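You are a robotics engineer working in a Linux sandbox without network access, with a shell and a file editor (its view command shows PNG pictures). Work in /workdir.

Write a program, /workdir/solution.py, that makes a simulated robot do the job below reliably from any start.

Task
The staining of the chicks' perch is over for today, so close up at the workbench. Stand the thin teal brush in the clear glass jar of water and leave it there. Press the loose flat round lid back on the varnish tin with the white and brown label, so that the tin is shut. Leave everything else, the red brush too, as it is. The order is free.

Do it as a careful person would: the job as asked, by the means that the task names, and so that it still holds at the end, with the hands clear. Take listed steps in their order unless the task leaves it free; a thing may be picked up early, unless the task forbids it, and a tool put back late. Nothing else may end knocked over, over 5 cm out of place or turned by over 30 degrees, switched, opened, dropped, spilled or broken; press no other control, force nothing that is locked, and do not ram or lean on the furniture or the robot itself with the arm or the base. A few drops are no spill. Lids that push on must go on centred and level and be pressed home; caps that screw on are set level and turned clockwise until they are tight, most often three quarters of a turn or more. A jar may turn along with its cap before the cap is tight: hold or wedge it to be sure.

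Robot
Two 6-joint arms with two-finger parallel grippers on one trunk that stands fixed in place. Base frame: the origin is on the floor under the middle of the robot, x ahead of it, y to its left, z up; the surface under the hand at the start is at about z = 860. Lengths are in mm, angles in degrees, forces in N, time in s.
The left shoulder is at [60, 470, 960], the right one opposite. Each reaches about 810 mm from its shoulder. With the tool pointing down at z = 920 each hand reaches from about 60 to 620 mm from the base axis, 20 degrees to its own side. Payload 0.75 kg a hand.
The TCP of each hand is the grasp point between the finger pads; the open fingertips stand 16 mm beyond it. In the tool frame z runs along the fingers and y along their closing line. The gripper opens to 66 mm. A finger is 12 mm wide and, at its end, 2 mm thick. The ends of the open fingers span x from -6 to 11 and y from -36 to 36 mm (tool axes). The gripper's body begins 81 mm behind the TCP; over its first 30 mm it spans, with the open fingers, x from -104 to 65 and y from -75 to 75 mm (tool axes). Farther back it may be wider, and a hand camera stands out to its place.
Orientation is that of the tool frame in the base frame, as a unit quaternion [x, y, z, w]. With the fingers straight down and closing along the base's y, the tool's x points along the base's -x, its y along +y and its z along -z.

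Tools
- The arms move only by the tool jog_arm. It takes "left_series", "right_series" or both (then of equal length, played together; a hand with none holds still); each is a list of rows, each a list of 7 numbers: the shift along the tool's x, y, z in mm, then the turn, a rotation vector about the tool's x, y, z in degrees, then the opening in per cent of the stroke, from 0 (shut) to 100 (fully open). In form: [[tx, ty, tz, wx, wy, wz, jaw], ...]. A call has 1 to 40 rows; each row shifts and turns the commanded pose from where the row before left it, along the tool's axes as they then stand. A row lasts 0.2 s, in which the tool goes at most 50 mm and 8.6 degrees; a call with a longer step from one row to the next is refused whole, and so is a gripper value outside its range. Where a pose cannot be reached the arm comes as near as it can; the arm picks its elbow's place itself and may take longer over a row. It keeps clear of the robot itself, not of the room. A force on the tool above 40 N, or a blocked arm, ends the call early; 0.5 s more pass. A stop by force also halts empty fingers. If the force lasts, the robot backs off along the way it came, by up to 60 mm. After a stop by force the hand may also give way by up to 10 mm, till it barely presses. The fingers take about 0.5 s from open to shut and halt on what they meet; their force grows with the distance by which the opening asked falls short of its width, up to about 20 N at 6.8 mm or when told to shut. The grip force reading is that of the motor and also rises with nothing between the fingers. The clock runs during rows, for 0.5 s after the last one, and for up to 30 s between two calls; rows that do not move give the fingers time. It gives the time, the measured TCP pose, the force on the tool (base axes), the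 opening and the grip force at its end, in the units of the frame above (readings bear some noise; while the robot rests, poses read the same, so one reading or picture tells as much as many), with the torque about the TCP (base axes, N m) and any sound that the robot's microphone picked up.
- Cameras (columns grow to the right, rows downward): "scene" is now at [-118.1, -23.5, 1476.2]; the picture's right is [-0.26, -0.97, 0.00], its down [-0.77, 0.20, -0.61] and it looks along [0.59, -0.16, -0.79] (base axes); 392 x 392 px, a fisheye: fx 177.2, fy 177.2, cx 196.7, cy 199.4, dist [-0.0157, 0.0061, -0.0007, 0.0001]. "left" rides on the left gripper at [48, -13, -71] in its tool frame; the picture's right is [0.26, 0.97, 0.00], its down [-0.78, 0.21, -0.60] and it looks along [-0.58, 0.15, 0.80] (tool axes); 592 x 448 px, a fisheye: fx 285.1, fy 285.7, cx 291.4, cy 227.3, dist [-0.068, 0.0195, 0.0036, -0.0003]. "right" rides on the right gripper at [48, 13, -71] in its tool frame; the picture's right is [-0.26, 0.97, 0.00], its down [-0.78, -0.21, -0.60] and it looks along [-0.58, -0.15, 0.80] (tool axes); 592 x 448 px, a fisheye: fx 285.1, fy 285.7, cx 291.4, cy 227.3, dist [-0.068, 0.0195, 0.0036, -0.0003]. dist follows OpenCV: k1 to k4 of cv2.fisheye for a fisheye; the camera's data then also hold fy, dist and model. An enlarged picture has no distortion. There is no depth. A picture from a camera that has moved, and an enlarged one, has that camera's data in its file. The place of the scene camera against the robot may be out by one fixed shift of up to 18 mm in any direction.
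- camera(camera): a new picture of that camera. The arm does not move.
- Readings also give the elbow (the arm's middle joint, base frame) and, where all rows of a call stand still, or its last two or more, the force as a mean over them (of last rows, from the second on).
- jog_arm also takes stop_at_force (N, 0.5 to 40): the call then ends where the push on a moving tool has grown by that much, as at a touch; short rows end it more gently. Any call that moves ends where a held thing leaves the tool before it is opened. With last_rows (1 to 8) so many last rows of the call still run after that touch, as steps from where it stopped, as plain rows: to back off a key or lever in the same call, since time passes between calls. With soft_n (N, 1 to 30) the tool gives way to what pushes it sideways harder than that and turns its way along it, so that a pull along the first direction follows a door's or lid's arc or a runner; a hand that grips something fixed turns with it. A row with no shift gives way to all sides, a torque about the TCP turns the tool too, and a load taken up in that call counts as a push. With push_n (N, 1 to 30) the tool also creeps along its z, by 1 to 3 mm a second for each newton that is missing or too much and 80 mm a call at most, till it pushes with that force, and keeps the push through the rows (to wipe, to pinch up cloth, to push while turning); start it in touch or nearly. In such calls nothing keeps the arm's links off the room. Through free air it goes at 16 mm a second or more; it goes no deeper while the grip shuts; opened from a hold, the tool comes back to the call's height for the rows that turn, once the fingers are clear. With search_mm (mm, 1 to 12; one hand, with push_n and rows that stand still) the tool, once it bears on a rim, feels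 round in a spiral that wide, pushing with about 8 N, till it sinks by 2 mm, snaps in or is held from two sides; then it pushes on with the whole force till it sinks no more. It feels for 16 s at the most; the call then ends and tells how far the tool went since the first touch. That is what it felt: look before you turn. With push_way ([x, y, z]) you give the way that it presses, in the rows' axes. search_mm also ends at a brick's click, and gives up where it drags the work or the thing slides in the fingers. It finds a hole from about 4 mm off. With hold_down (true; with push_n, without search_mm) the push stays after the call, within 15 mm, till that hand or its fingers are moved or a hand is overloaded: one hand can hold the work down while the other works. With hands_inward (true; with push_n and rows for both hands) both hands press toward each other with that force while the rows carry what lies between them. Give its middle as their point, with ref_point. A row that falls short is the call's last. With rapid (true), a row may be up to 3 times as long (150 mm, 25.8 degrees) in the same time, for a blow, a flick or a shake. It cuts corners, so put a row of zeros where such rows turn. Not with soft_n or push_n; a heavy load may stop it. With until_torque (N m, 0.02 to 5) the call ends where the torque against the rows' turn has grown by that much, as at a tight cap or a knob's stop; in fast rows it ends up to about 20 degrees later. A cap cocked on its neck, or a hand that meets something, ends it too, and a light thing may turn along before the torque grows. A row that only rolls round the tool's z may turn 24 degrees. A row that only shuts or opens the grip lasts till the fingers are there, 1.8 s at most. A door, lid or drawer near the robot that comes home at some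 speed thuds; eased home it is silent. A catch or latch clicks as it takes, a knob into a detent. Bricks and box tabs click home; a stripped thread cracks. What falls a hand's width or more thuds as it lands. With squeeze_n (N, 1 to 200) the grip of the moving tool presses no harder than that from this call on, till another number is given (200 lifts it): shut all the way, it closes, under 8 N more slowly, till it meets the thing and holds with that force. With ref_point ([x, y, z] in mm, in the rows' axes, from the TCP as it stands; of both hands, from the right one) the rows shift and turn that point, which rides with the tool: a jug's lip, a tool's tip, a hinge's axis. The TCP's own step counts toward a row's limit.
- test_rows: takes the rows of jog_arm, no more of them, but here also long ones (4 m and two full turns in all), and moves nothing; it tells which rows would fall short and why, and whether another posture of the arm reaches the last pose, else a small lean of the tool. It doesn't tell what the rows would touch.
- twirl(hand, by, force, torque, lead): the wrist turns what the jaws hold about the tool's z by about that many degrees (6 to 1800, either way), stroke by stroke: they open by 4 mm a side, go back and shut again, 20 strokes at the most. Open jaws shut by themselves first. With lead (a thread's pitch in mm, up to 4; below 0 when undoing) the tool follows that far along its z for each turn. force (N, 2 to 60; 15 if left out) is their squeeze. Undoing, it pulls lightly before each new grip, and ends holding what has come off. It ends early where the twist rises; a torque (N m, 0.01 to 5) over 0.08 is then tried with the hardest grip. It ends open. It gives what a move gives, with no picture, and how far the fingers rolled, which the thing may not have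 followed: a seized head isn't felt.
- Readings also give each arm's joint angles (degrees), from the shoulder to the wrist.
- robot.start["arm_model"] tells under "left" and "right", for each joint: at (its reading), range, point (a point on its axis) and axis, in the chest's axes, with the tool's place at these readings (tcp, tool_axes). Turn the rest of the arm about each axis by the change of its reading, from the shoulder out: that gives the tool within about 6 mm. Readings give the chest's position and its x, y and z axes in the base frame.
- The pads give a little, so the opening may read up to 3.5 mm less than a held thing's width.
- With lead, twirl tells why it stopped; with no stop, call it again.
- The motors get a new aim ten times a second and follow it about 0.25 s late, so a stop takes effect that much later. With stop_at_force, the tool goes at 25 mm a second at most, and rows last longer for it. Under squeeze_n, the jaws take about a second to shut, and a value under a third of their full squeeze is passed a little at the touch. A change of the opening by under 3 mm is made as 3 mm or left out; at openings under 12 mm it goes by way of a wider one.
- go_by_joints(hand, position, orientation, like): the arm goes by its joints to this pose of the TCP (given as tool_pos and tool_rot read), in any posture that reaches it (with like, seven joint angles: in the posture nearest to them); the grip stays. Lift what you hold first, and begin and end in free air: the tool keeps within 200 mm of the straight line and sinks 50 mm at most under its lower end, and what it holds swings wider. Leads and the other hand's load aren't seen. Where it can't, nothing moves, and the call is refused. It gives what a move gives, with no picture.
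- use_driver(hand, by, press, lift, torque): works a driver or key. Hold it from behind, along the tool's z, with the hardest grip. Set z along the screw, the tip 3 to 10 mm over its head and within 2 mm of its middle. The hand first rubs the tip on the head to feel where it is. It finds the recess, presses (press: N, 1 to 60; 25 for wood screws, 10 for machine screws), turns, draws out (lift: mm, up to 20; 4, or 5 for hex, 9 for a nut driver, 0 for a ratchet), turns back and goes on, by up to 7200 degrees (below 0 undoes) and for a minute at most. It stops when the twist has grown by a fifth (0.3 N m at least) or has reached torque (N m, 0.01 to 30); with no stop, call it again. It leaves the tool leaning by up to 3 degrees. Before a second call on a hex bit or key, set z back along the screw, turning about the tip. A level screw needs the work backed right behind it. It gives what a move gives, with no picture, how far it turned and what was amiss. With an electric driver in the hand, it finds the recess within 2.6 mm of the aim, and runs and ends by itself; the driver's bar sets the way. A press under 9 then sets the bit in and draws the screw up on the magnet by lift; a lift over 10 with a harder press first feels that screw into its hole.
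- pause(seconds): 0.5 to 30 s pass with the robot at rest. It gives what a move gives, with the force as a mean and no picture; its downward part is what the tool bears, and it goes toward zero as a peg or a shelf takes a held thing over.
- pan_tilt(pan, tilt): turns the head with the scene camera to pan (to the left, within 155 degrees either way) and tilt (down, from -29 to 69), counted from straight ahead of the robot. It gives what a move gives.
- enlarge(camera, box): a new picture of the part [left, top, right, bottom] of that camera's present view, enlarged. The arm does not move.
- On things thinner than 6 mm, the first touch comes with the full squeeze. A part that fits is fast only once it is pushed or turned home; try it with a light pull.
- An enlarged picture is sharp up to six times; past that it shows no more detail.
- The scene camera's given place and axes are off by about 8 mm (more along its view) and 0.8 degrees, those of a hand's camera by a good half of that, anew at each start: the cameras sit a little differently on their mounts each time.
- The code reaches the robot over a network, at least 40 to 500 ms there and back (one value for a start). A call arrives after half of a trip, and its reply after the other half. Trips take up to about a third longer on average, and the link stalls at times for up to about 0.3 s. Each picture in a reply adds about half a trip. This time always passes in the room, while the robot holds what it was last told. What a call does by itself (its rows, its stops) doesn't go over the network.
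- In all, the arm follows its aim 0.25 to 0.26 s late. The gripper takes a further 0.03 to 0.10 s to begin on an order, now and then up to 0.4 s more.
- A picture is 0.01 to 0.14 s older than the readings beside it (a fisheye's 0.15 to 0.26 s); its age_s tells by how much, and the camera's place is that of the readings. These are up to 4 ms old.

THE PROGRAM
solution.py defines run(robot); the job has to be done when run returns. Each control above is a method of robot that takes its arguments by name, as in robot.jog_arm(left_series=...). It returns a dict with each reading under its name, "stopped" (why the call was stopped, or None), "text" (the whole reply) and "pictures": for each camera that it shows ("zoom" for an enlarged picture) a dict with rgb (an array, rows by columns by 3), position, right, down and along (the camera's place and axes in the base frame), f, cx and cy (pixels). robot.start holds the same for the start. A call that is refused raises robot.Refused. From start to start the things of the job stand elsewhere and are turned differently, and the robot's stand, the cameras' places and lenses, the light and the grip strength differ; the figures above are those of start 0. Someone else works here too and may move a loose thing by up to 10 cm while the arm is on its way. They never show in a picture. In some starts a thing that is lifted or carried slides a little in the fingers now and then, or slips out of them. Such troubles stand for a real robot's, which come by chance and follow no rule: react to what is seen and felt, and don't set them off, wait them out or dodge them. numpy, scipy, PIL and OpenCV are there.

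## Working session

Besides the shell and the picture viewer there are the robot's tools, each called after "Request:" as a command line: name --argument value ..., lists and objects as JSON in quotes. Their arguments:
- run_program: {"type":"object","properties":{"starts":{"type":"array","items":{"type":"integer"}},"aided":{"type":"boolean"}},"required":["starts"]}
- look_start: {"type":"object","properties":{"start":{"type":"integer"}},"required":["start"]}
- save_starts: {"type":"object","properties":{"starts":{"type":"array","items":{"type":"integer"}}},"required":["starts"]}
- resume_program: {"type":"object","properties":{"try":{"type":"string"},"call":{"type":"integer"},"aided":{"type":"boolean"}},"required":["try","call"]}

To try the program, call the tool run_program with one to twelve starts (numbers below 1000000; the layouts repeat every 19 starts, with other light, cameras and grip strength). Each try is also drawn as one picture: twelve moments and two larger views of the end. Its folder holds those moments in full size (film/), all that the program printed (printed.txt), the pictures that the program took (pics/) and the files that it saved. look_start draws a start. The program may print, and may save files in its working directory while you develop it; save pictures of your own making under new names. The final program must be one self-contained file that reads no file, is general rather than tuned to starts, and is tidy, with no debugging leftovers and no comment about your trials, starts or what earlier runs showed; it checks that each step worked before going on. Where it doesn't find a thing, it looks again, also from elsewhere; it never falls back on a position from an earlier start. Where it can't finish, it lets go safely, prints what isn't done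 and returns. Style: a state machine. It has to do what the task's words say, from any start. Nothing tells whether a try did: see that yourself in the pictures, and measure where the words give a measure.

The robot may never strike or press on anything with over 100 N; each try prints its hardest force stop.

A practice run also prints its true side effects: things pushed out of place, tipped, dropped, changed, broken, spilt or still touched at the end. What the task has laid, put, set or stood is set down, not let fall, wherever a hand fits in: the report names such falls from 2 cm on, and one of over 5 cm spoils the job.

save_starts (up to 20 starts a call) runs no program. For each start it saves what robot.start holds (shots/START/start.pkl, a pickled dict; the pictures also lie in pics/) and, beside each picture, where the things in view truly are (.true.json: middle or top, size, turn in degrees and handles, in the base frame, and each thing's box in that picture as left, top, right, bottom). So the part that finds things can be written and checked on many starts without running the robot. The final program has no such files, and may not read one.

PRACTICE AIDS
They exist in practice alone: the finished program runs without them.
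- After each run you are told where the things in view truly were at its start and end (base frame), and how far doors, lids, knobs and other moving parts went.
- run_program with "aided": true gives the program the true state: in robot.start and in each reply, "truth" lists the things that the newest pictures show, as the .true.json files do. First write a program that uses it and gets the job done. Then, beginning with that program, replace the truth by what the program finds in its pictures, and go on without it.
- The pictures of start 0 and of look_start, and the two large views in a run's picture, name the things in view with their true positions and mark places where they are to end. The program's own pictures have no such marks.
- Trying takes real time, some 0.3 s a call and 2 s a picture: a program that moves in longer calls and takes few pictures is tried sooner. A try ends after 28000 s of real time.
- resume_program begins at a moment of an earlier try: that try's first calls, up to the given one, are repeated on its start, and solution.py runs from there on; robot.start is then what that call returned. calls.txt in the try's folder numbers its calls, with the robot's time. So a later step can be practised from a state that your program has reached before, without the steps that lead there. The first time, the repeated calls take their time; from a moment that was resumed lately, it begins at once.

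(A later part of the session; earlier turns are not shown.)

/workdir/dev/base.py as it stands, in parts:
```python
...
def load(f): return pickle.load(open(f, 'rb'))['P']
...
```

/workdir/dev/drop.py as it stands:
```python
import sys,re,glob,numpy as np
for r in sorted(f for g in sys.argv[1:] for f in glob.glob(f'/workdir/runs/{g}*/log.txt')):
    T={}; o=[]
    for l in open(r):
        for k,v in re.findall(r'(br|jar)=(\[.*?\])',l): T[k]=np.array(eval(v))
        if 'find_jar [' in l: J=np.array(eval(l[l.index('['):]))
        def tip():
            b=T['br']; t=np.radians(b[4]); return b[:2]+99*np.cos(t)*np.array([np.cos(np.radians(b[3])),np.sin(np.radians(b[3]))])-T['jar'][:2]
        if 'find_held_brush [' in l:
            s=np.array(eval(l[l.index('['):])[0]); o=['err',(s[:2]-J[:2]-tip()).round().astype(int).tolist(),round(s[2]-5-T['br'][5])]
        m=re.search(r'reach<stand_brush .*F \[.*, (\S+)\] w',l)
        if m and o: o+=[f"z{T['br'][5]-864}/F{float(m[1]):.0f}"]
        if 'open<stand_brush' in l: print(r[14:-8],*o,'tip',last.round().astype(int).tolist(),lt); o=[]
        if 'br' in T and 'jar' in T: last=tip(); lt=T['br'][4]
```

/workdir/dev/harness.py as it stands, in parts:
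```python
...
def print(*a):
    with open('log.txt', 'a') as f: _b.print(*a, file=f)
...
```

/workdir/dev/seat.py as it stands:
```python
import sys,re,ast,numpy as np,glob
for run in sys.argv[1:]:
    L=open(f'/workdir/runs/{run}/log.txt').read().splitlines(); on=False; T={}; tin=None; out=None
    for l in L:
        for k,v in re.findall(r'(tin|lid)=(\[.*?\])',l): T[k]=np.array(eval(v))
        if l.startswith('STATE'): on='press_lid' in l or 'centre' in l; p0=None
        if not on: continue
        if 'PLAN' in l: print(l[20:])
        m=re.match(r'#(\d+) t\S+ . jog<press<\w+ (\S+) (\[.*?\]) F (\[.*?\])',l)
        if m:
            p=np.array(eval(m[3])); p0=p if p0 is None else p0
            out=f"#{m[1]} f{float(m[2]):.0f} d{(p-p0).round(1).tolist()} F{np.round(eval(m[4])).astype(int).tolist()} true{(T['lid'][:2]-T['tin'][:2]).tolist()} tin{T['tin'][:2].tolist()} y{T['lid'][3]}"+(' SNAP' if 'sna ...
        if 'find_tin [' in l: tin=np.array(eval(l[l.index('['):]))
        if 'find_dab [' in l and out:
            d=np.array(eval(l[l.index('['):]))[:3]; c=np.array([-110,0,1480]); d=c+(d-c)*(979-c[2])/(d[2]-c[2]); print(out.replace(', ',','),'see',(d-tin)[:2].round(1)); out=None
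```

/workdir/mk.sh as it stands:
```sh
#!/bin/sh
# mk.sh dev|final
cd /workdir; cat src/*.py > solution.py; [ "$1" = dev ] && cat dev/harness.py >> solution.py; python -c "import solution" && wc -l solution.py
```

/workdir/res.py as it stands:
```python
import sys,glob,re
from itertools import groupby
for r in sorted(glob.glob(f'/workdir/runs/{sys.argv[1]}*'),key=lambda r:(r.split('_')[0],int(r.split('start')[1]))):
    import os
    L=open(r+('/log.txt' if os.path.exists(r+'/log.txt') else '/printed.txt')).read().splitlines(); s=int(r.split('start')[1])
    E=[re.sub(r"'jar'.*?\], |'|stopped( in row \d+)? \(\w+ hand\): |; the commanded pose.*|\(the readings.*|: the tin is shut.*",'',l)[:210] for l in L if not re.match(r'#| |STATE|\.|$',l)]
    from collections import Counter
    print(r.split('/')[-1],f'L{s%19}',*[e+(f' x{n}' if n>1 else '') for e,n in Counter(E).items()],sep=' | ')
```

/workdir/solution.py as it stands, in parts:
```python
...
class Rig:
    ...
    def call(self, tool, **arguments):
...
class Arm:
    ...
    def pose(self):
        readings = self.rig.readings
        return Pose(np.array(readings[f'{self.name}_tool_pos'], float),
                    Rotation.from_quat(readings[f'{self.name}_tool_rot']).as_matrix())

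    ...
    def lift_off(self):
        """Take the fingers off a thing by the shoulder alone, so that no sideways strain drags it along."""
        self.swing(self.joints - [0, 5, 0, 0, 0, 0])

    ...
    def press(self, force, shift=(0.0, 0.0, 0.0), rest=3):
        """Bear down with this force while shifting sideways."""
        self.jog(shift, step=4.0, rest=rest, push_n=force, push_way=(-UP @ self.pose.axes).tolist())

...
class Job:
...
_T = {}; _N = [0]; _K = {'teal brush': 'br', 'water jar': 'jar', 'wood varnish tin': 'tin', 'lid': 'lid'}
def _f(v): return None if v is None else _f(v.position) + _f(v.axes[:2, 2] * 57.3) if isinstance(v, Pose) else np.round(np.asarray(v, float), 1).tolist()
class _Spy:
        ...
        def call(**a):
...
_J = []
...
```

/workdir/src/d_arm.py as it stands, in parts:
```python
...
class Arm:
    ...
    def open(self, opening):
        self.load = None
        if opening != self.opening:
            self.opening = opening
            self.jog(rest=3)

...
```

Request:
run_program --starts '[8,10,11,13,14,15,16,17,18]' --aided true

```text
start 8: the program ran to its end; ended at 212 s after 217 calls; force stops 0; side effects: none; picture: runs/031_start8/film.png
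truly, at the start (base frame, mm): teal brush middle [344.0, 323.0, 865.0], turned -15.0 degrees; water jar middle [399.0, 130.0, 915.0], turned -8.0 degrees; wood varnish tin middle [443.0, -14.0, 918.0], turned -177.0 degrees; open stain tin middle [550.0, -340.0, 918.0], turned -90.0 degrees; lid middle [290.0, -40.0, 862.0], turned -90.0 degrees; stain cup middle [560.0, 30.0, 896.0], turned -90.0 degrees
truly, at the end (base frame, mm): teal brush middle [409.0, 116.0, 951.0], turned 112.0 degrees; water jar middle [399.0, 130.0, 915.0], turned -8.0 degrees; wood varnish tin middle [443.0, -14.0, 918.0], turned -177.0 degrees; short perch rail middle [535.0, 460.0, 879.0], turned -89.0 degrees; open stain tin middle [550.0, -340.0, 918.0], turned -90.0 degrees; middle bench drawer middle [416.0, 370.0, 730.0], slid to 0.0 (shut 0.0, open 330.0)
truly, parts that move: middle bench drawer slides from 0 (shut) to 330 (open) mm: 0 at the start, 0 to 0 on the way, 0 at the end; right bench drawer slides from 0 (shut) to 330 (open) mm: 0 at the start, 0 to 0 on the way, 0 at the end

start 10: the program ran to its end; ended at 266 s after 230 calls; force stops 0; side effects: none; picture: runs/031_start10/film.png
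truly, at the start (base frame, mm): teal brush middle [323.0, 195.0, 865.0], turned 1.0 degrees; water jar middle [419.0, -13.0, 915.0], turned 96.0 degrees; wood varnish tin middle [468.0, -249.0, 918.0], turned -170.0 degrees; lid middle [290.0, -190.0, 862.0], turned -90.0 degrees; stain cup middle [560.0, -120.0, 896.0], turned -90.0 degrees; short perch rail middle [535.0, 310.0, 879.0], turned -89.0 degrees; right bench drawer middle [416.0, -240.0, 730.0], slid to 0.0 (shut 0.0, open 330.0)
truly, at the end (base frame, mm): teal brush middle [408.0, -26.0, 951.0], turned 54.0 degrees; water jar middle [419.0, -13.0, 915.0], turned 96.0 degrees; wood varnish tin middle [468.0, -249.0, 918.0], turned -170.0 degrees; lid middle [468.0, -249.0, 979.0], turned -71.0 degrees; open stain tin middle [550.0, -490.0, 918.0], turned -90.0 degrees; short perch rail middle [535.0, 310.0, 879.0], turned -89.0 degrees
truly, parts that move: right bench drawer slides from 0 (shut) to 330 (open) mm: 0 at the start, 0 to 0 on the way, 0 at the end; middle bench drawer slides from 0 (shut) to 330 (open) mm: 0 at the start, 0 to 0 on the way, 0 at the end

start 11: the program ran to its end; ended at 203 s after 177 calls; force stops 0; side effects: none; picture: runs/031_start11/film.png
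truly, at the start (base frame, mm): teal brush middle [392.0, 205.0, 865.0], turned -127.0 degrees; water jar middle [371.0, 5.0, 915.0], turned -84.0 degrees; wood varnish tin middle [485.0, -208.0, 918.0], turned -148.0 degrees; lid middle [290.0, -140.0, 862.0], turned -90.0 degrees; short perch rail middle [535.0, 360.0, 879.0], turned -89.0 degrees; stain cup middle [560.0, -70.0, 896.0], turned -90.0 degrees; open stain tin middle [550.0, -440.0, 918.0], turned -90.0 degrees; right bench drawer middle [416.0, -190.0, 730.0], slid to 0.0 (shut 0.0, open 330.0)
truly, at the end (base frame, mm): teal brush middle [365.0, -11.0, 951.0], turned 77.0 degrees; water jar middle [371.0, 5.0, 915.0], turned -84.0 degrees; wood varnish tin middle [485.0, -208.0, 918.0], turned -148.0 degrees; open stain tin middle [550.0, -440.0, 918.0], turned -90.0 degrees; lid middle [485.0, -208.0, 979.0], turned -68.0 degrees; short perch rail middle [535.0, 360.0, 879.0], turned -89.0 degrees
truly, parts that move: right bench drawer slides from 0 (shut) to 330 (open) mm: 0 at the start, 0 to 0 on the way, 0 at the end; middle bench drawer slides from 0 (shut) to 330 (open) mm: 0 at the start, 0 to 0 on the way, 0 at the end

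start 13: the program ran to its end; ended at 220 s after 227 calls; force stops 0; side effects: none; picture: runs/031_start13/film.png
truly, at the start (base frame, mm): teal brush middle [318.0, 194.0, 865.0], turned 80.0 degrees; water jar middle [416.0, 9.0, 915.0], turned -157.0 degrees; wood varnish tin middle [418.0, -229.0, 918.0], turned 55.0 degrees; lid middle [290.0, -190.0, 862.0], turned -90.0 degrees; short perch rail middle [535.0, 310.0, 879.0], turned -89.0 degrees; stain cup middle [560.0, -120.0, 896.0], turned -90.0 degrees
truly, at the end (base frame, mm): teal brush middle [400.0, -11.0, 962.0], turned 62.0 degrees; water jar middle [416.0, 9.0, 915.0], turned -157.0 degrees; wood varnish tin middle [418.0, -229.0, 918.0], turned 55.0 degrees; lid middle [418.0, -229.0, 979.0], turned -69.0 degrees; open stain tin middle [550.0, -490.0, 918.0], turned -90.0 degrees; short perch rail middle [535.0, 310.0, 879.0], turned -89.0 degrees
truly, parts that move: right bench drawer slides from 0 (shut) to 330 (open) mm: 0 at the start, 0 to 0 on the way, 0 at the end; middle bench drawer slides from 0 (shut) to 330 (open) mm: 0 at the start, 0 to 0 on the way, 0 at the end

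start 14: the program ran to its end; ended at 333 s after 234 calls; force stops 0; side effects: none; picture: runs/031_start14/film.png
truly, at the start (base frame, mm): teal brush middle [334.0, 332.0, 865.0], turned -173.0 degrees; water jar middle [410.0, 200.0, 915.0], turned -19.0 degrees; wood varnish tin middle [424.0, -183.0, 918.0], turned -140.0 degrees; lid middle [290.0, -90.0, 862.0], turned -90.0 degrees; stain cup middle [560.0, -20.0, 896.0], turned -90.0 degrees; short perch rail middle [535.0, 410.0, 879.0], turned -89.0 degrees; red brush middle [650.0, 180.0, 865.0], turned -86.0 degrees
truly, at the end (base frame, mm): teal brush middle [424.0, 184.0, 955.0], turned 152.0 degrees; water jar middle [410.0, 200.0, 915.0], turned -19.0 degrees; wood varnish tin middle [427.0, -183.0, 918.0], turned -139.0 degrees; lid middle [428.0, -182.0, 979.0], turned -67.0 degrees; open stain tin middle [550.0, -390.0, 918.0], turned -90.0 degrees; short perch rail middle [535.0, 410.0, 879.0], turned -89.0 degrees
truly, parts that move: right bench drawer slides from 0 (shut) to 330 (open) mm: 0 at the start, 0 to 0 on the way, 0 at the end; middle bench drawer slides from 0 (shut) to 330 (open) mm: 0 at the start, 0 to 0 on the way, 0 at the end

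start 15: the program ran to its end; ended at 189 s after 176 calls; force stops 0; side effects: none; picture: runs/031_start15/film.png
truly, at the start (base frame, mm): teal brush middle [366.0, 21.0, 865.0], turned 167.0 degrees; water jar middle [456.0, 123.0, 915.0], turned 6.0 degrees; wood varnish tin middle [460.0, -138.0, 918.0], turned 176.0 degrees; lid middle [340.0, -140.0, 862.0], turned -90.0 degrees; short perch rail middle [585.0, 360.0, 879.0], turned -89.0 degrees; stain cup middle [610.0, -70.0, 896.0], turned -90.0 degrees
truly, at the end (base frame, mm): teal brush middle [445.0, 100.0, 961.0], turned 93.0 degrees; water jar middle [456.0, 123.0, 915.0], turned 6.0 degrees; wood varnish tin middle [460.0, -138.0, 918.0], turned 176.0 degrees; open stain tin middle [600.0, -440.0, 918.0], turned -90.0 degrees; short perch rail middle [585.0, 360.0, 879.0], turned -89.0 degrees; lid middle [460.0, -138.0, 979.0], turned -59.0 degrees
truly, parts that move: right bench drawer slides from 0 (shut) to 330 (open) mm: 0 at the start, 0 to 0 on the way, 0 at the end; middle bench drawer slides from 0 (shut) to 330 (open) mm: 0 at the start, 0 to 0 on the way, 0 at the end

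start 16: the program ran to its end; ended at 205 s after 185 calls; force stops 0; side effects: none; picture: runs/031_start16/film.png
truly, at the start (base frame, mm): teal brush middle [367.0, 283.0, 865.0], turned 99.0 degrees; water jar middle [413.0, -6.0, 915.0], turned 172.0 degrees; wood varnish tin middle [496.0, -229.0, 918.0], turned 17.0 degrees; lid middle [290.0, -140.0, 862.0], turned -90.0 degrees; short perch rail middle [535.0, 360.0, 879.0], turned -89.0 degrees; stain cup middle [560.0, -70.0, 896.0], turned -90.0 degrees; open stain tin middle [550.0, -440.0, 918.0], turned -90.0 degrees; right bench drawer middle [416.0, -190.0, 730.0], slid to 0.0 (shut 0.0, open 330.0)
truly, at the end (base frame, mm): teal brush middle [406.0, -23.0, 952.0], turned 88.0 degrees; water jar middle [413.0, -6.0, 915.0], turned 172.0 degrees; wood varnish tin middle [497.0, -229.0, 918.0], turned 18.0 degrees; open stain tin middle [550.0, -440.0, 918.0], turned -90.0 degrees; lid middle [497.0, -229.0, 979.0], turned -72.0 degrees; short perch rail middle [535.0, 360.0, 879.0], turned -89.0 degrees
truly, parts that move: right bench drawer slides from 0 (shut) to 330 (open) mm: 0 at the start, 0 to 0 on the way, 0 at the end; middle bench drawer slides from 0 (shut) to 330 (open) mm: 0 at the start, 0 to 0 on the way, 0 at the end

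start 17: the program ran to its end; ended at 241 s after 217 calls; force stops 0; side effects: none; picture: runs/031_start17/film.png
truly, at the start (base frame, mm): teal brush middle [255.0, -19.0, 865.0], turned 79.0 degrees; water jar middle [410.0, 114.0, 915.0], turned -167.0 degrees; wood varnish tin middle [517.0, -257.0, 918.0], turned -22.0 degrees; lid middle [290.0, -190.0, 862.0], turned -90.0 degrees; stain cup middle [560.0, -120.0, 896.0], turned -90.0 degrees; short perch rail middle [535.0, 310.0, 879.0], turned -89.0 degrees; right bench drawer middle [416.0, -240.0, 730.0], slid to 0.0 (shut 0.0, open 330.0)
truly, at the end (base frame, mm): teal brush middle [408.0, 96.0, 951.0], turned 97.0 degrees; water jar middle [410.0, 114.0, 915.0], turned -167.0 degrees; wood varnish tin middle [517.0, -257.0, 918.0], turned -21.0 degrees; open stain tin middle [550.0, -490.0, 918.0], turned -90.0 degrees; lid middle [517.0, -257.0, 979.0], turned -74.0 degrees; short perch rail middle [535.0, 310.0, 879.0], turned -89.0 degrees
truly, parts that move: right bench drawer slides from 0 (shut) to 330 (open) mm: 0 at the start, 0 to 0 on the way, 0 at the end; middle bench drawer slides from 0 (shut) to 330 (open) mm: 0 at the start, 0 to 0 on the way, 0 at the end

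start 18: the program ran to its end; ended at 190 s after 178 calls; force stops 0; side effects: none; picture: runs/031_start18/film.png
truly, at the start (base frame, mm): teal brush middle [301.0, 323.0, 865.0], turned 100.0 degrees; water jar middle [421.0, 156.0, 915.0], turned -71.0 degrees; wood varnish tin middle [424.0, -101.0, 918.0], turned 158.0 degrees; open stain tin middle [550.0, -390.0, 918.0], turned -90.0 degrees; lid middle [290.0, -90.0, 862.0], turned -90.0 degrees; stain cup middle [560.0, -20.0, 896.0], turned -90.0 degrees
truly, at the end (base frame, mm): teal brush middle [424.0, 139.0, 951.0], turned 100.0 degrees; water jar middle [421.0, 156.0, 915.0], turned -71.0 degrees; wood varnish tin middle [425.0, -101.0, 918.0], turned 158.0 degrees; open stain tin middle [550.0, -390.0, 918.0], turned -90.0 degrees; short perch rail middle [535.0, 410.0, 879.0], turned -89.0 degrees; lid middle [425.0, -101.0, 979.0], turned -59.0 degrees
truly, parts that move: right bench drawer slides from 0 (shut) to 330 (open) mm: 0 at the start, 0 to 0 on the way, 0 at the end; middle bench drawer slides from 0 (shut) to 330 (open) mm: 0 at the start, 0 to 0 on the way, 0 at the end
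```

```bash
cd /workdir && cp -r src /tmp/src_031; python res.py 031; python dev/drop.py 031; python dev/seat.py 031_start14 | cut -c1-100; grep -h heard runs/031*/log.txt | sed 's/.*jog<press<\([a-z_]* [0-9.]*\).*heard/\1/'
```

```text
031_start8 | L8 | Done | END {survey: 3, centre_lid: 2} {br: [409, 116, 951, 112, 59, 864], tin: [443, -14, 918, -177, 0], lid: [442, -13, 979, -49, 0, 977]}
031_start10 | L10 | Done | END {survey: 3, centre_lid: 3} {br: [408, -26, 951, 54, 59, 864], tin: [468, -249, 918, -170, 0], lid: [468, -249, 979, -71, 0, 978]}
031_start11 | L11 | Done | END {survey: 3} {br: [365, -11, 951, 77, 59, 864], tin: [485, -208, 918, -148, 0], lid: [485, -208, 979, -68, 0, 978]}
031_start13 | L13 | take_brush: the brush has been moved | stand_brush: go_by_joints was stopped: the held thing left the tool | Done | END {survey: 5, take_brush: 3, recover: 2, stand_brush: 2} {br: [400, -11, 962, 62, 88, 865], tin: [418, -229, 918, 55, 0], lid: [418, -229, 979, -69, 0, 978]}
031_start14 | L14 | Done | END {survey: 3, centre_lid: 2, stand_brush: 2} {br: [424, 184, 955, 152, 79, 864], tin: [427, -183, 918, -139, 0], lid: [428, -182, 979, -67, 0, 977]}
031_start15 | L15 | Done | END {survey: 3} {br: [445, 100, 961, 93, 72, 864], tin: [460, -138, 918, 176, 0], lid: [460, -138, 979, -59, 0, 978]}
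031_start16 | L16 | Done | END {survey: 3} {br: [406, -23, 952, 88, 60, 864], tin: [497, -229, 918, 18, 0], lid: [497, -229, 979, -72, 0, 978]}
031_start17 | L17 | Done | END {survey: 3, centre_lid: 2} {br: [408, 96, 951, 97, 59, 864], tin: [517, -257, 918, -21, 0], lid: [517, -257, 979, -74, 0, 978]}
031_start18 | L18 | Done | END {survey: 3} {br: [424, 139, 951, 100, 59, 864], tin: [425, -101, 918, 158, 0], lid: [425, -101, 979, -59, 0, 978]}
031_start10 err [-6, 2] -4 z22/F5 z0/F3 tip [9, 5] 81
031_start11 err [2, 1] -7 z4/F6 tip [-1, 11] 76
031_start13 err [13, 12] -10 z8/F4 tip [-9, -7] 89
031_start14 err [6, 8] -9 z23/F7 z4/F7 tip [-16, -3] 86
031_start15 err [11, 4] -11 z27/F6 z11/F4 tip [-13, 2] 80
031_start16 err [7, 0] -6 z23/F6 z1/F4 tip [-8, 7] 80
031_start17 err [7, 3] -11 z27/F5 z9/F2 tip [-7, 3] 84
031_start18 err [0, 1] -5 z21/F4 z2/F5 tip [-1, 6] 83
031_start8 err [-1, -1] -5 z15/F7 z2/F7 tip [5, 7] 82
 right cost/room [100.2, 1000.0] z [-3.0, 0.0, -57.2] q [46.2, 24.0, 55.1, -2.5, 102.6, 123.6] off [
#108 f3 d[0.0,0.0,0.0] F[7,6,4] true[-27,-12] tin[424,-183] y-70 see [-27.2 -11.6]
#111 f3 d[6.7,4.1,-0.2] F[-4,-2,11] true[-24,-9] tin[424,-183] y-70 see [-23.5  -9.5]
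#113 f3 d[15.5,8.8,-0.7] F[-6,-2,16] true[-15,-5] tin[424,-183] y-69 see [-15.3  -4.7]
#115 f3 d[23.2,12.6,-0.7] F[-7,-4,18] true[-7,-1] tin[424,-183] y-69 see [-7.8 -0.9]
#117 f3 d[27.4,13.2,-0.5] F[-7,-1,17] true[-7,-1] tin[427,-183] y-67 see [-7.2 -0.9]
 right cost/room [108.2, 1000.0] z [-3.0, 0.0, -57.2] q [42.6, 10.8, 75.1, -2.2, 89.1, 45.4] off [21
#139 f3 d[0.0,0.0,0.0] F[12,11,10] true[-7,-1] tin[427,-183] y-67 see [-7.  -0.9]
#142 f3 d[3.4,0.0,0.2] F[0,-1,6] true[-7,-1] tin[427,-183] y-67 see [-6.7 -0.9]
#144 f3 d[6.4,0.9,0.1] F[-8,-4,14] true[-4,1] tin[427,-183] y-67 see [-3.6  0.4]
#146 f8 d[7.3,1.2,0.0] F[-11,-6,14] true[-3,1] tin[427,-183] y-67 see [-2.9  0.8]
#148 f8 d[9.1,1.7,0.1] F[-12,-4,17] true[-1,1] tin[427,-183] y-67 see [-1.3  1.4]
#150 f8 d[9.6,1.8,-0.1] F[-13,-4,16] true[0,2] tin[427,-183] y-67 see [-0.9  1.6]
#152 f8 d[10.1,1.8,-0.1] F[-13,-3,14] true[0,2] tin[427,-183] y-67 see [-0.5  1.6]
#154 f8 d[10.5,1.7,0.0] F[-10,-2,16] true[0,2] tin[427,-183] y-67 see [0.1 1.4]
 right cost/room [390.4, 304.4] z [-15.8, 0.0, -55.1] q [36.8, -3.9, 98.5, 1.5, 65.5, -4.3] off [19.
centre_lid 8.0: snap
centre_lid 3.0: snap
centre_lid 3.0: snap
#156 t222.2 r swing<lift_off<centre_lid  [423.9, -213.2, 1016.4] F [12.9, 10.5, 1.7] w 0.0 [37, 12, 83, -3, 78, 39] [-3, 78, 40] lid=[428, -182, 979, -67, 0, 977] heard: snap
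centre_lid 3.0: snap
centre_lid 8.0: snap
centre_lid 8.0: snap
centre_lid 8.0: snap
#136 t128.3 r swing<lift_off<centre_lid  [441.4, -41.8, 1021.4] F [21.9, 21.7, 8.8] w 0.0 [46, 40, 38, 7, 90, 31] [8, 90, 31] heard: snap
```

```bash
cd /workdir && python dev/seat.py 031_start8 | tail -6 | cut -c1-100; for s in 8 14; do grep -A42 'heard' runs/031_start$s/log.txt | grep -v 'pic \|find_jar\|travel' | cut -c1-150 | head -24; done; python - <<'E'
import pickle,glob
for s in (8,14,11):
    for f in sorted(glob.glob(f'/workdir/runs/031_start{s}/p*.pkl'))[::-1]:
        t=[t for t in pickle.load(open(f,'rb'))['truth'] if t['name']=='lid']
        if t: print(f[-20:],t[0]); break
E
```

```text
#125 f3 d[0.0,0.0,0.0] F[8,9,4] true[-10,-7] tin[443,-14] y-49 see [-9.6 -7.4]
#128 f3 d[5.2,5.2,0.1] F[11,11,17] true[-9,-7] tin[443,-14] y-49 see [-9.3 -7.2]
#130 f3 d[11.1,10.3,0.3] F[11,12,21] true[-5,-3] tin[443,-14] y-49 see [-4.6 -2.8]
#132 f3 d[13.5,12.0,0.2] F[12,12,20] true[-2,-1] tin[443,-14] y-49 see [-2.6 -0.8]
#134 f8 d[15.1,13.3,0.2] F[9,11,22] true[-1,1] tin[443,-14] y-49 see [-1.1  0.5]
 left cost/room [535.1, 27.1] z [-23.3, 0.0, -52.3] q [51.2, 4.9, 106.8, -1.4, 19.3, 1.7] off [-0.1,
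#136 t128.3 r swing<lift_off<centre_lid  [441.4, -41.8, 1021.4] F [21.9, 21.7, 8.8] w 0.0 [46, 40, 38, 7, 90, 31] [8, 90, 31] heard: snap
      find_tin [442.0, 5.0, 918.5]
      find_dab [440.5, 5.7, 979.7, -0.6, -0.2]
STATE press_lid
  PLAN press the lid left cost/room [535.1, 27.1] z [-23.3, 0.0, -52.3] q [51.2, 4.9, 106.8, -1.4, 19.3, 1.7] off [-0.1, -5.9, 0.0]
#140 t133.2 r jog<open<park  [304.3, -469.9, 1154.7] F [10.5, 1.3, 6.8] w 66.0
#144 t138.4 l jog<begin<poise_over_lid  [384.3, 71.5, 1009.6] F [0.8, -0.9, 6.6] w 66.0
      find_dab [441.5, 5.7, 979.0, -0.8, -0.3]
      find_tin [441.8, 4.9, 918.5]
      find_dab [439.9, -19.9, 983.3, -0.8, 1.1]
#153 t143.2 l jog<reach<poise_over_lid  [436.9, -15.8, 1012.7] F [-19.4, 24.6, -10.3] w 0.0
#154 t144.3 l jog<reach<poise_over_lid  [438.1, -18.0, 1013.4] F [5.6, -5.2, 4.5] w 0.0
#155 t145.5 l jog<reach<poise_over_lid  [437.2, -17.3, 1013.7] F [-11.1, 14.1, -9.2] w 0.0
#156 t146.6 l jog<reach<poise_over_lid  [436.6, -18.1, 1022.7] F [-13.3, 17.0, -8.6] w 0.0
      find_dab [442.0, -16.8, 981.3, -0.9, 0.5]
#158 t148.0 l jog<reach<poise_over_lid  [438.8, -16.7, 1001.0] F [18.0, -25.6, 8.7] w 0.0
#159 t149.1 l jog<reach<poise_over_lid  [440.3, -13.6, 1001.3] F [7.6, -12.3, -1.8] w 0.0
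#160 t150.3 l jog<reach<poise_over_lid  [439.8, -12.5, 1007.5] F [13.9, -18.7, 1.8] w 0.0
#161 t152.7 l jog<press<press_lid 3.0 [440.2, -13.0, 1001.1] F [16.0, -21.6, 10.1] w 0.0
#162 t154.4 l jog<press<press_lid 10.0 [440.3, -13.3, 1001.0] F [10.5, -13.4, 12.7] w 0.0
#163 t155.3 l swing<lift_off<press_lid  [439.0, -11.7, 1022.1] F [11.0, -14.8, -0.5] w 0.0 [52, 33, 54, -1, 63, 2] [-1, 64, 2]
STATE survey
#156 t222.2 r swing<lift_off<centre_lid  [423.9, -213.2, 1016.4] F [12.9, 10.5, 1.7] w 0.0 [37, 12, 83, -3, 78, 39] [-3, 78, 40] lid=[428, -182, 979, 
      find_tin [410.9, -168.1, 918.5]
      find_dab [413.5, -167.6, 977.1, 0.9, -0.2]
STATE press_lid
  PLAN press the lid right cost/room [390.4, 304.4] z [-15.8, 0.0, -55.1] q [36.8, -3.9, 98.5, 1.5, 65.5, -4.3] off [19.2, -14.1, 0.0]
#158 t225.2 r jog<open<begin  [423.9, -213.4, 1017.0] F [12.0, 9.2, -1.0] w 65.8
#162 t230.9 r jog<begin<poise_over_lid  [384.4, -222.4, 1037.2] F [11.5, 8.4, 4.1] w 65.8
      find_dab [425.4, -171.4, 965.9, 0.7, 1.0]
      find_tin [411.2, -168.0, 918.5]
      find_dab [429.4, -181.8, 977.8, -1.3, 2.8]
#167 t236.3 r jog<reach<poise_over_lid  [426.4, -183.9, 1024.8] F [-12.6, -12.0, -6.4] w 0.0
#168 t237.8 r jog<reach<poise_over_lid  [427.9, -180.8, 1013.7] F [-13.0, -10.0, -5.4] w 0.0
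      find_dab None
#170 t240.2 r jog<reach<poise_over_lid  [428.6, -180.1, 1010.2] F [1.3, 1.9, 6.7] w 0.0
#171 t241.8 r jog<reach<poise_over_lid  [427.7, -180.9, 1003.4] F [1.7, 2.3, 6.8] w 0.0
#172 t243.3 r jog<reach<poise_over_lid  [426.6, -182.0, 1001.3] F [-11.3, -12.0, -6.0] w 0.0
#173 t246.0 r jog<press<press_lid 3.0 [428.6, -180.1, 997.9] F [-5.0, -4.5, -0.4] w 0.0
#174 t248.2 r jog<press<press_lid 10.0 [428.8, -180.0, 997.7] F [-2.0, -2.5, 11.6] w 0.0
#175 t249.5 r swing<lift_off<press_lid  [426.8, -182.0, 1019.3] F [11.4, 7.7, -0.2] w 0.0 [39, 9, 88, -3, 64, -1] [-3, 64, -2]
STATE survey
#178 t254.7 r jog<open<park  [304.7, -469.8, 1154.3] F [11.5, 0.0, 9.1] w 65.5
      find_tin [411.3, -167.9, 918.5]
      find_dab [414.2, -167.9, 976.6, 0.3, 0.2]
      find_tin [411.2, -168.0, 918.5]
tart8/p204_scene.pkl {'name': 'lid', 'centre': [442.0, -13.0, 979.0], 'size': [105.0, 105.0, 4.0], 'yaw': -49.0, 'tilt': 0, 'foot_top_z': [977.0, 980.0]}
art14/p234_scene.pkl {'name': 'lid', 'centre': [428.0, -182.0, 979.0], 'size': [105.0, 105.0, 4.0], 'yaw': -67.0, 'tilt': 0, 'foot_top_z': [977.0, 980.0]}
art11/p177_scene.pkl {'name': 'lid', 'centre': [485.0, -208.0, 979.0], 'size': [105.0, 105.0, 4.0], 'yaw': -68.0, 'tilt': 0, 'foot_top_z': [978.0, 981.0]}
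```

```bash
cd /workdir && cut -c1-220 runs/030_start8/log.txt | grep 'heard\|lid='; grep -h -A4 heard runs/019_start1/printed.txt runs/020_start1/printed.txt runs/019_start1/log.txt runs/020_start1/log.txt 2>/dev/null | cut -c1-250 | head; grep -A3 '^#129' runs/018_start1/log.txt | cut -c1-200; grep END runs/018_start1/log.txt; head -c 1200 runs/020_start1/printed.txt; grep -c heard runs/029_start8/log.txt
```

```text
#2 t134.3 r go<run<<module>  [434.9, -47.0, 1014.8] F [-17.4, -17.5, -8.0] w 0.0 [46, 41, 36, 8, 94, 31] [8, 89, 30] lid=[443, -14, 979, -45, 0, 977] heard: snap
#4 t121.2 r jog<press<run 28 [420.2, 3.5, 996.6] F [-13.5, -16.9, -7.5] w 0.0 lid=[409, 34, 979, -50, 0, 977] heard: snap stopped in row 3 (right hand): the force on the tool passed its limit at 40 N (the readings are from after the stop); the comman
Traceback (most recent call last):
#129 t123.5 r jog<reach<press_lid  [424.0, -4.0, 996.8] F [-18.5, -18.5, -4.9] w 0.0 tin=[410, 36, 918, 165, 0] lid=[410, 36, 979, -50, 0, 978] heard: snap
#130 t125.6 r jog<reach<press_lid  [428.5, 0.4, 1014.6] F [2.3, 3.4, 0.3] w 0.0
#131 t127.2 r jog<reach<press_lid  [423.0, 5.7, 1022.3] F [11.0, 13.4, 1.8] w 0.0
STATE survey
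END {'survey': 15, 'stand_brush': 2, 'recover': 14} {'br': [503, 233, 1088, -142, 73, 1014], 'jar': [423, 247, 915, 178, 0], 'tin': [410, 36, 918, 165, 0], 'lid': [410, 36, 979, -50, 0, 978]}
[420.4, 5.4, 995.3] [9.3, 21.9, 28.7]
#2 t118.6 r jog<press<run 18 [420.5, 5.1, 995.3] F [11.0, 21.1, 28.7] w 0.0 tin=[410, 37, 918, 165, 0] lid=[410, 37, 979, -50, 0, 977]
#3 t120.2 r jog<press<run 18 [420.5, 4.9, 995.2] F [9.4, 14.5, 27.2] w 0.0
#4 t121.2 r jog<press<run 28 [420.2, 3.5, 996.6] F [-13.5, -16.9, -7.5] w 0.0 lid=[409, 34, 979, -50, 0, 977] heard: snap stopped in row 3 (right hand): the force on the tool passed its limit at 40 N (the readings are from after the stop); the commanded pose is now the measured one
Traceback (most recent call last):
  File "solution.py", line 1266, in run
    for f in (28, 14, 8, 4, 2): arm.press(f, rest=8)
                                ~~~~~~~~~^^^^^^^^^^^
  File "solution.py", line 626, in press
    self.jog(shift, step=4.0, rest=rest, push_n=force, push_way=(-UP @ self.pose.axes).tolist())
    ~~~~~~~~^^^^^^^^^^^^^^^^^^^^^^^^^^^^^^^^^^^^^^^^^^^^^^^^^^^^^^^^^^^^^^^^^^^^^^^^^^^^^^^^^^^^
  File "solution.py", line 613, in j1
```

```bash
cd /workdir && cat > dev/x3.py <<'E'

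def run(robot):
    J = Job(_Spy(robot)); _J.append(J); arm = min(J.arms, key=lambda a: a.pose.position[2]); arm.opening = 0.
    J.rig.call('camera', camera='scene'); z0 = arm.pose.position; o = []
    def rep(tag):
        o.append(f"{tag}:{(np.array(_T['lid'][:2]) - _T['tin'][:2]).tolist()}{_T['lid'][5]} F{J.rig.readings[arm.name + '_ft_force'][2]:.0f} d{_f(arm.pose.position - z0)}{' SNAP' if J.snapped else ''}".replace(', ', ',')); J.rig.heard = ''
    for f in (10, 13, 16, 19, 22, 25, 28):
        try: arm.press(f, rest=8)
        except Setback as e: o.append('STOP')
        rep(f)
    arm.lift_off(); rep('lift')
    _b.print(*o, sep=' | ')
E
./mk.sh dev && cat dev/x3.py >> solution.py
```

```text
1371 solution.py
```

Request:
resume_program --try "031_start14" --call 173 --aided true

```text
start 14: the program ran to its end; ended at 268 s after 9 calls; force stops 0; side effects: none; picture: runs/032_start14/film.png
truly, at the start (base frame, mm): teal brush middle [334.0, 332.0, 865.0], turned -173.0 degrees; water jar middle [410.0, 200.0, 915.0], turned -19.0 degrees; wood varnish tin middle [424.0, -183.0, 918.0], turned -140.0 degrees; lid middle [290.0, -90.0, 862.0], turned -90.0 degrees; stain cup middle [560.0, -20.0, 896.0], turned -90.0 degrees; short perch rail middle [535.0, 410.0, 879.0], turned -89.0 degrees; red brush middle [650.0, 180.0, 865.0], turned -86.0 degrees
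truly, at the end (base frame, mm): teal brush middle [334.0, 332.0, 865.0], turned -173.0 degrees; water jar middle [410.0, 200.0, 915.0], turned -19.0 degrees; wood varnish tin middle [428.0, -182.0, 918.0], turned -139.0 degrees; lid middle [429.0, -181.0, 979.0], turned -67.0 degrees; stain cup middle [560.0, -20.0, 896.0], turned -90.0 degrees; open stain tin middle [550.0, -390.0, 918.0], turned -90.0 degrees; stirring stick middle [655.0, -205.0, 862.0], turned 0.0 degrees; right bench drawer middle [416.0, -140.0, 730.0], slid to 0.0 (shut 0.0, open 330.0); short perch rail middle [535.0, 410.0, 879.0], turned -89.0 degrees; safety goggles middle [350.0, 430.0, 736.0], turned -90.0 degrees; microfibre rag middle [822.0, -312.0, 863.0], its own corners [[688.0, -193.0, 863.0], [701.0, -437.0, 863.0], [947.0, -426.0, 863.0], [935.0, -183.0, 863.0]], 100% lying open; red brush middle [650.0, 180.0, 865.0], turned -86.0 degrees
truly, parts that move: right bench drawer slides from 0 (shut) to 330 (open) mm: 0 at the start, 0 to 0 on the way, 0 at the end
10:[1,1]977 F20 d[0.2,0.1,-0.2] | 13:[1,1]977 F21 d[0.4,0.3,-0.2] | 16:[0,1]977 F22 d[0.4,0.3,-0.2] | 19:[0,1]977 F26 d[0.5,0.4,-0.2] | 22:[1,1]977 F30 d[0.5,0.5,0.0] | 25:[1,1]977 F32 d[0.9,0.8,0.0] | 28:[1,1]977 F36 d[1.0,0.9,0.0] | lift:[1,1]977 F-4 d[-2.2,-1.3,18.7]
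```

Request:
resume_program --try "031_start14" --call 148 --aided true

```text
start 14: the program ran to its end; ended at 234 s after 9 calls; force stops 1, the hardest at 40 N; side effects: none; picture: runs/033_start14/film.png
truly, at the start (base frame, mm): teal brush middle [334.0, 332.0, 865.0], turned -173.0 degrees; water jar middle [410.0, 200.0, 915.0], turned -19.0 degrees; wood varnish tin middle [424.0, -183.0, 918.0], turned -140.0 degrees; lid middle [290.0, -90.0, 862.0], turned -90.0 degrees; stain cup middle [560.0, -20.0, 896.0], turned -90.0 degrees; short perch rail middle [535.0, 410.0, 879.0], turned -89.0 degrees; red brush middle [650.0, 180.0, 865.0], turned -86.0 degrees
truly, at the end (base frame, mm): teal brush middle [334.0, 332.0, 865.0], turned -173.0 degrees; water jar middle [410.0, 200.0, 915.0], turned -19.0 degrees; wood varnish tin middle [428.0, -182.0, 918.0], turned -138.0 degrees; lid middle [433.0, -174.0, 979.0], turned -65.0 degrees; open stain tin middle [550.0, -390.0, 918.0], turned -90.0 degrees; stain cup middle [560.0, -20.0, 896.0], turned -90.0 degrees; stirring stick middle [655.0, -205.0, 862.0], turned 0.0 degrees; right bench drawer middle [416.0, -140.0, 730.0], slid to 0.0 (shut 0.0, open 330.0); short perch rail middle [535.0, 410.0, 879.0], turned -89.0 degrees; microfibre rag middle [822.0, -312.0, 863.0], its own corners [[688.0, -193.0, 863.0], [701.0, -437.0, 863.0], [947.0, -426.0, 863.0], [935.0, -183.0, 863.0]], 100% lying open
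truly, parts that move: right bench drawer slides from 0 (shut) to 330 (open) mm: 0 at the start, 0 to 0 on the way, 0 at the end
10:[0,2]977 F16 d[0.7,0.1,-0.1] | 13:[1,2]977 F24 d[1.7,0.3,0.3] | 16:[1,2]977 F24 d[2.2,0.4,0.3] | 19:[2,2]977 F23 d[2.6,0.7,0.1] | 22:[2,3]977 F35 d[3.2,0.7,-0.1] | 25:[2,3]976 F34 d[4.4,1.4,-0.2] | STOP | 28:[5,7]967 F-2 d[6.1,1.1,-1.6] | lift:[5,8]977 F2 d[3.7,0.0,18.5]
```

```bash
cd /workdir && ls && wc -l src/*.py && cat mk.sh
```

```text
dev
ed.py
log.sh
mk.sh
mont.py
pics
res.py
runs
shots
show.py
solution.py
src
start0
summ.py
t1.py
t2.py
tile.py
v
   88 src/a_head.py
  144 src/b_view.py
  228 src/c_find.py
  226 src/d_arm.py
  109 src/e_bench.py
  159 src/f_plan.py
  359 src/g_job.py
 1313 total
#!/bin/sh
# mk.sh dev|final
cd /workdir; cat src/*.py > solution.py; [ "$1" = dev ] && cat dev/harness.py >> solution.py; python -c "import solution" && wc -l solution.py
```

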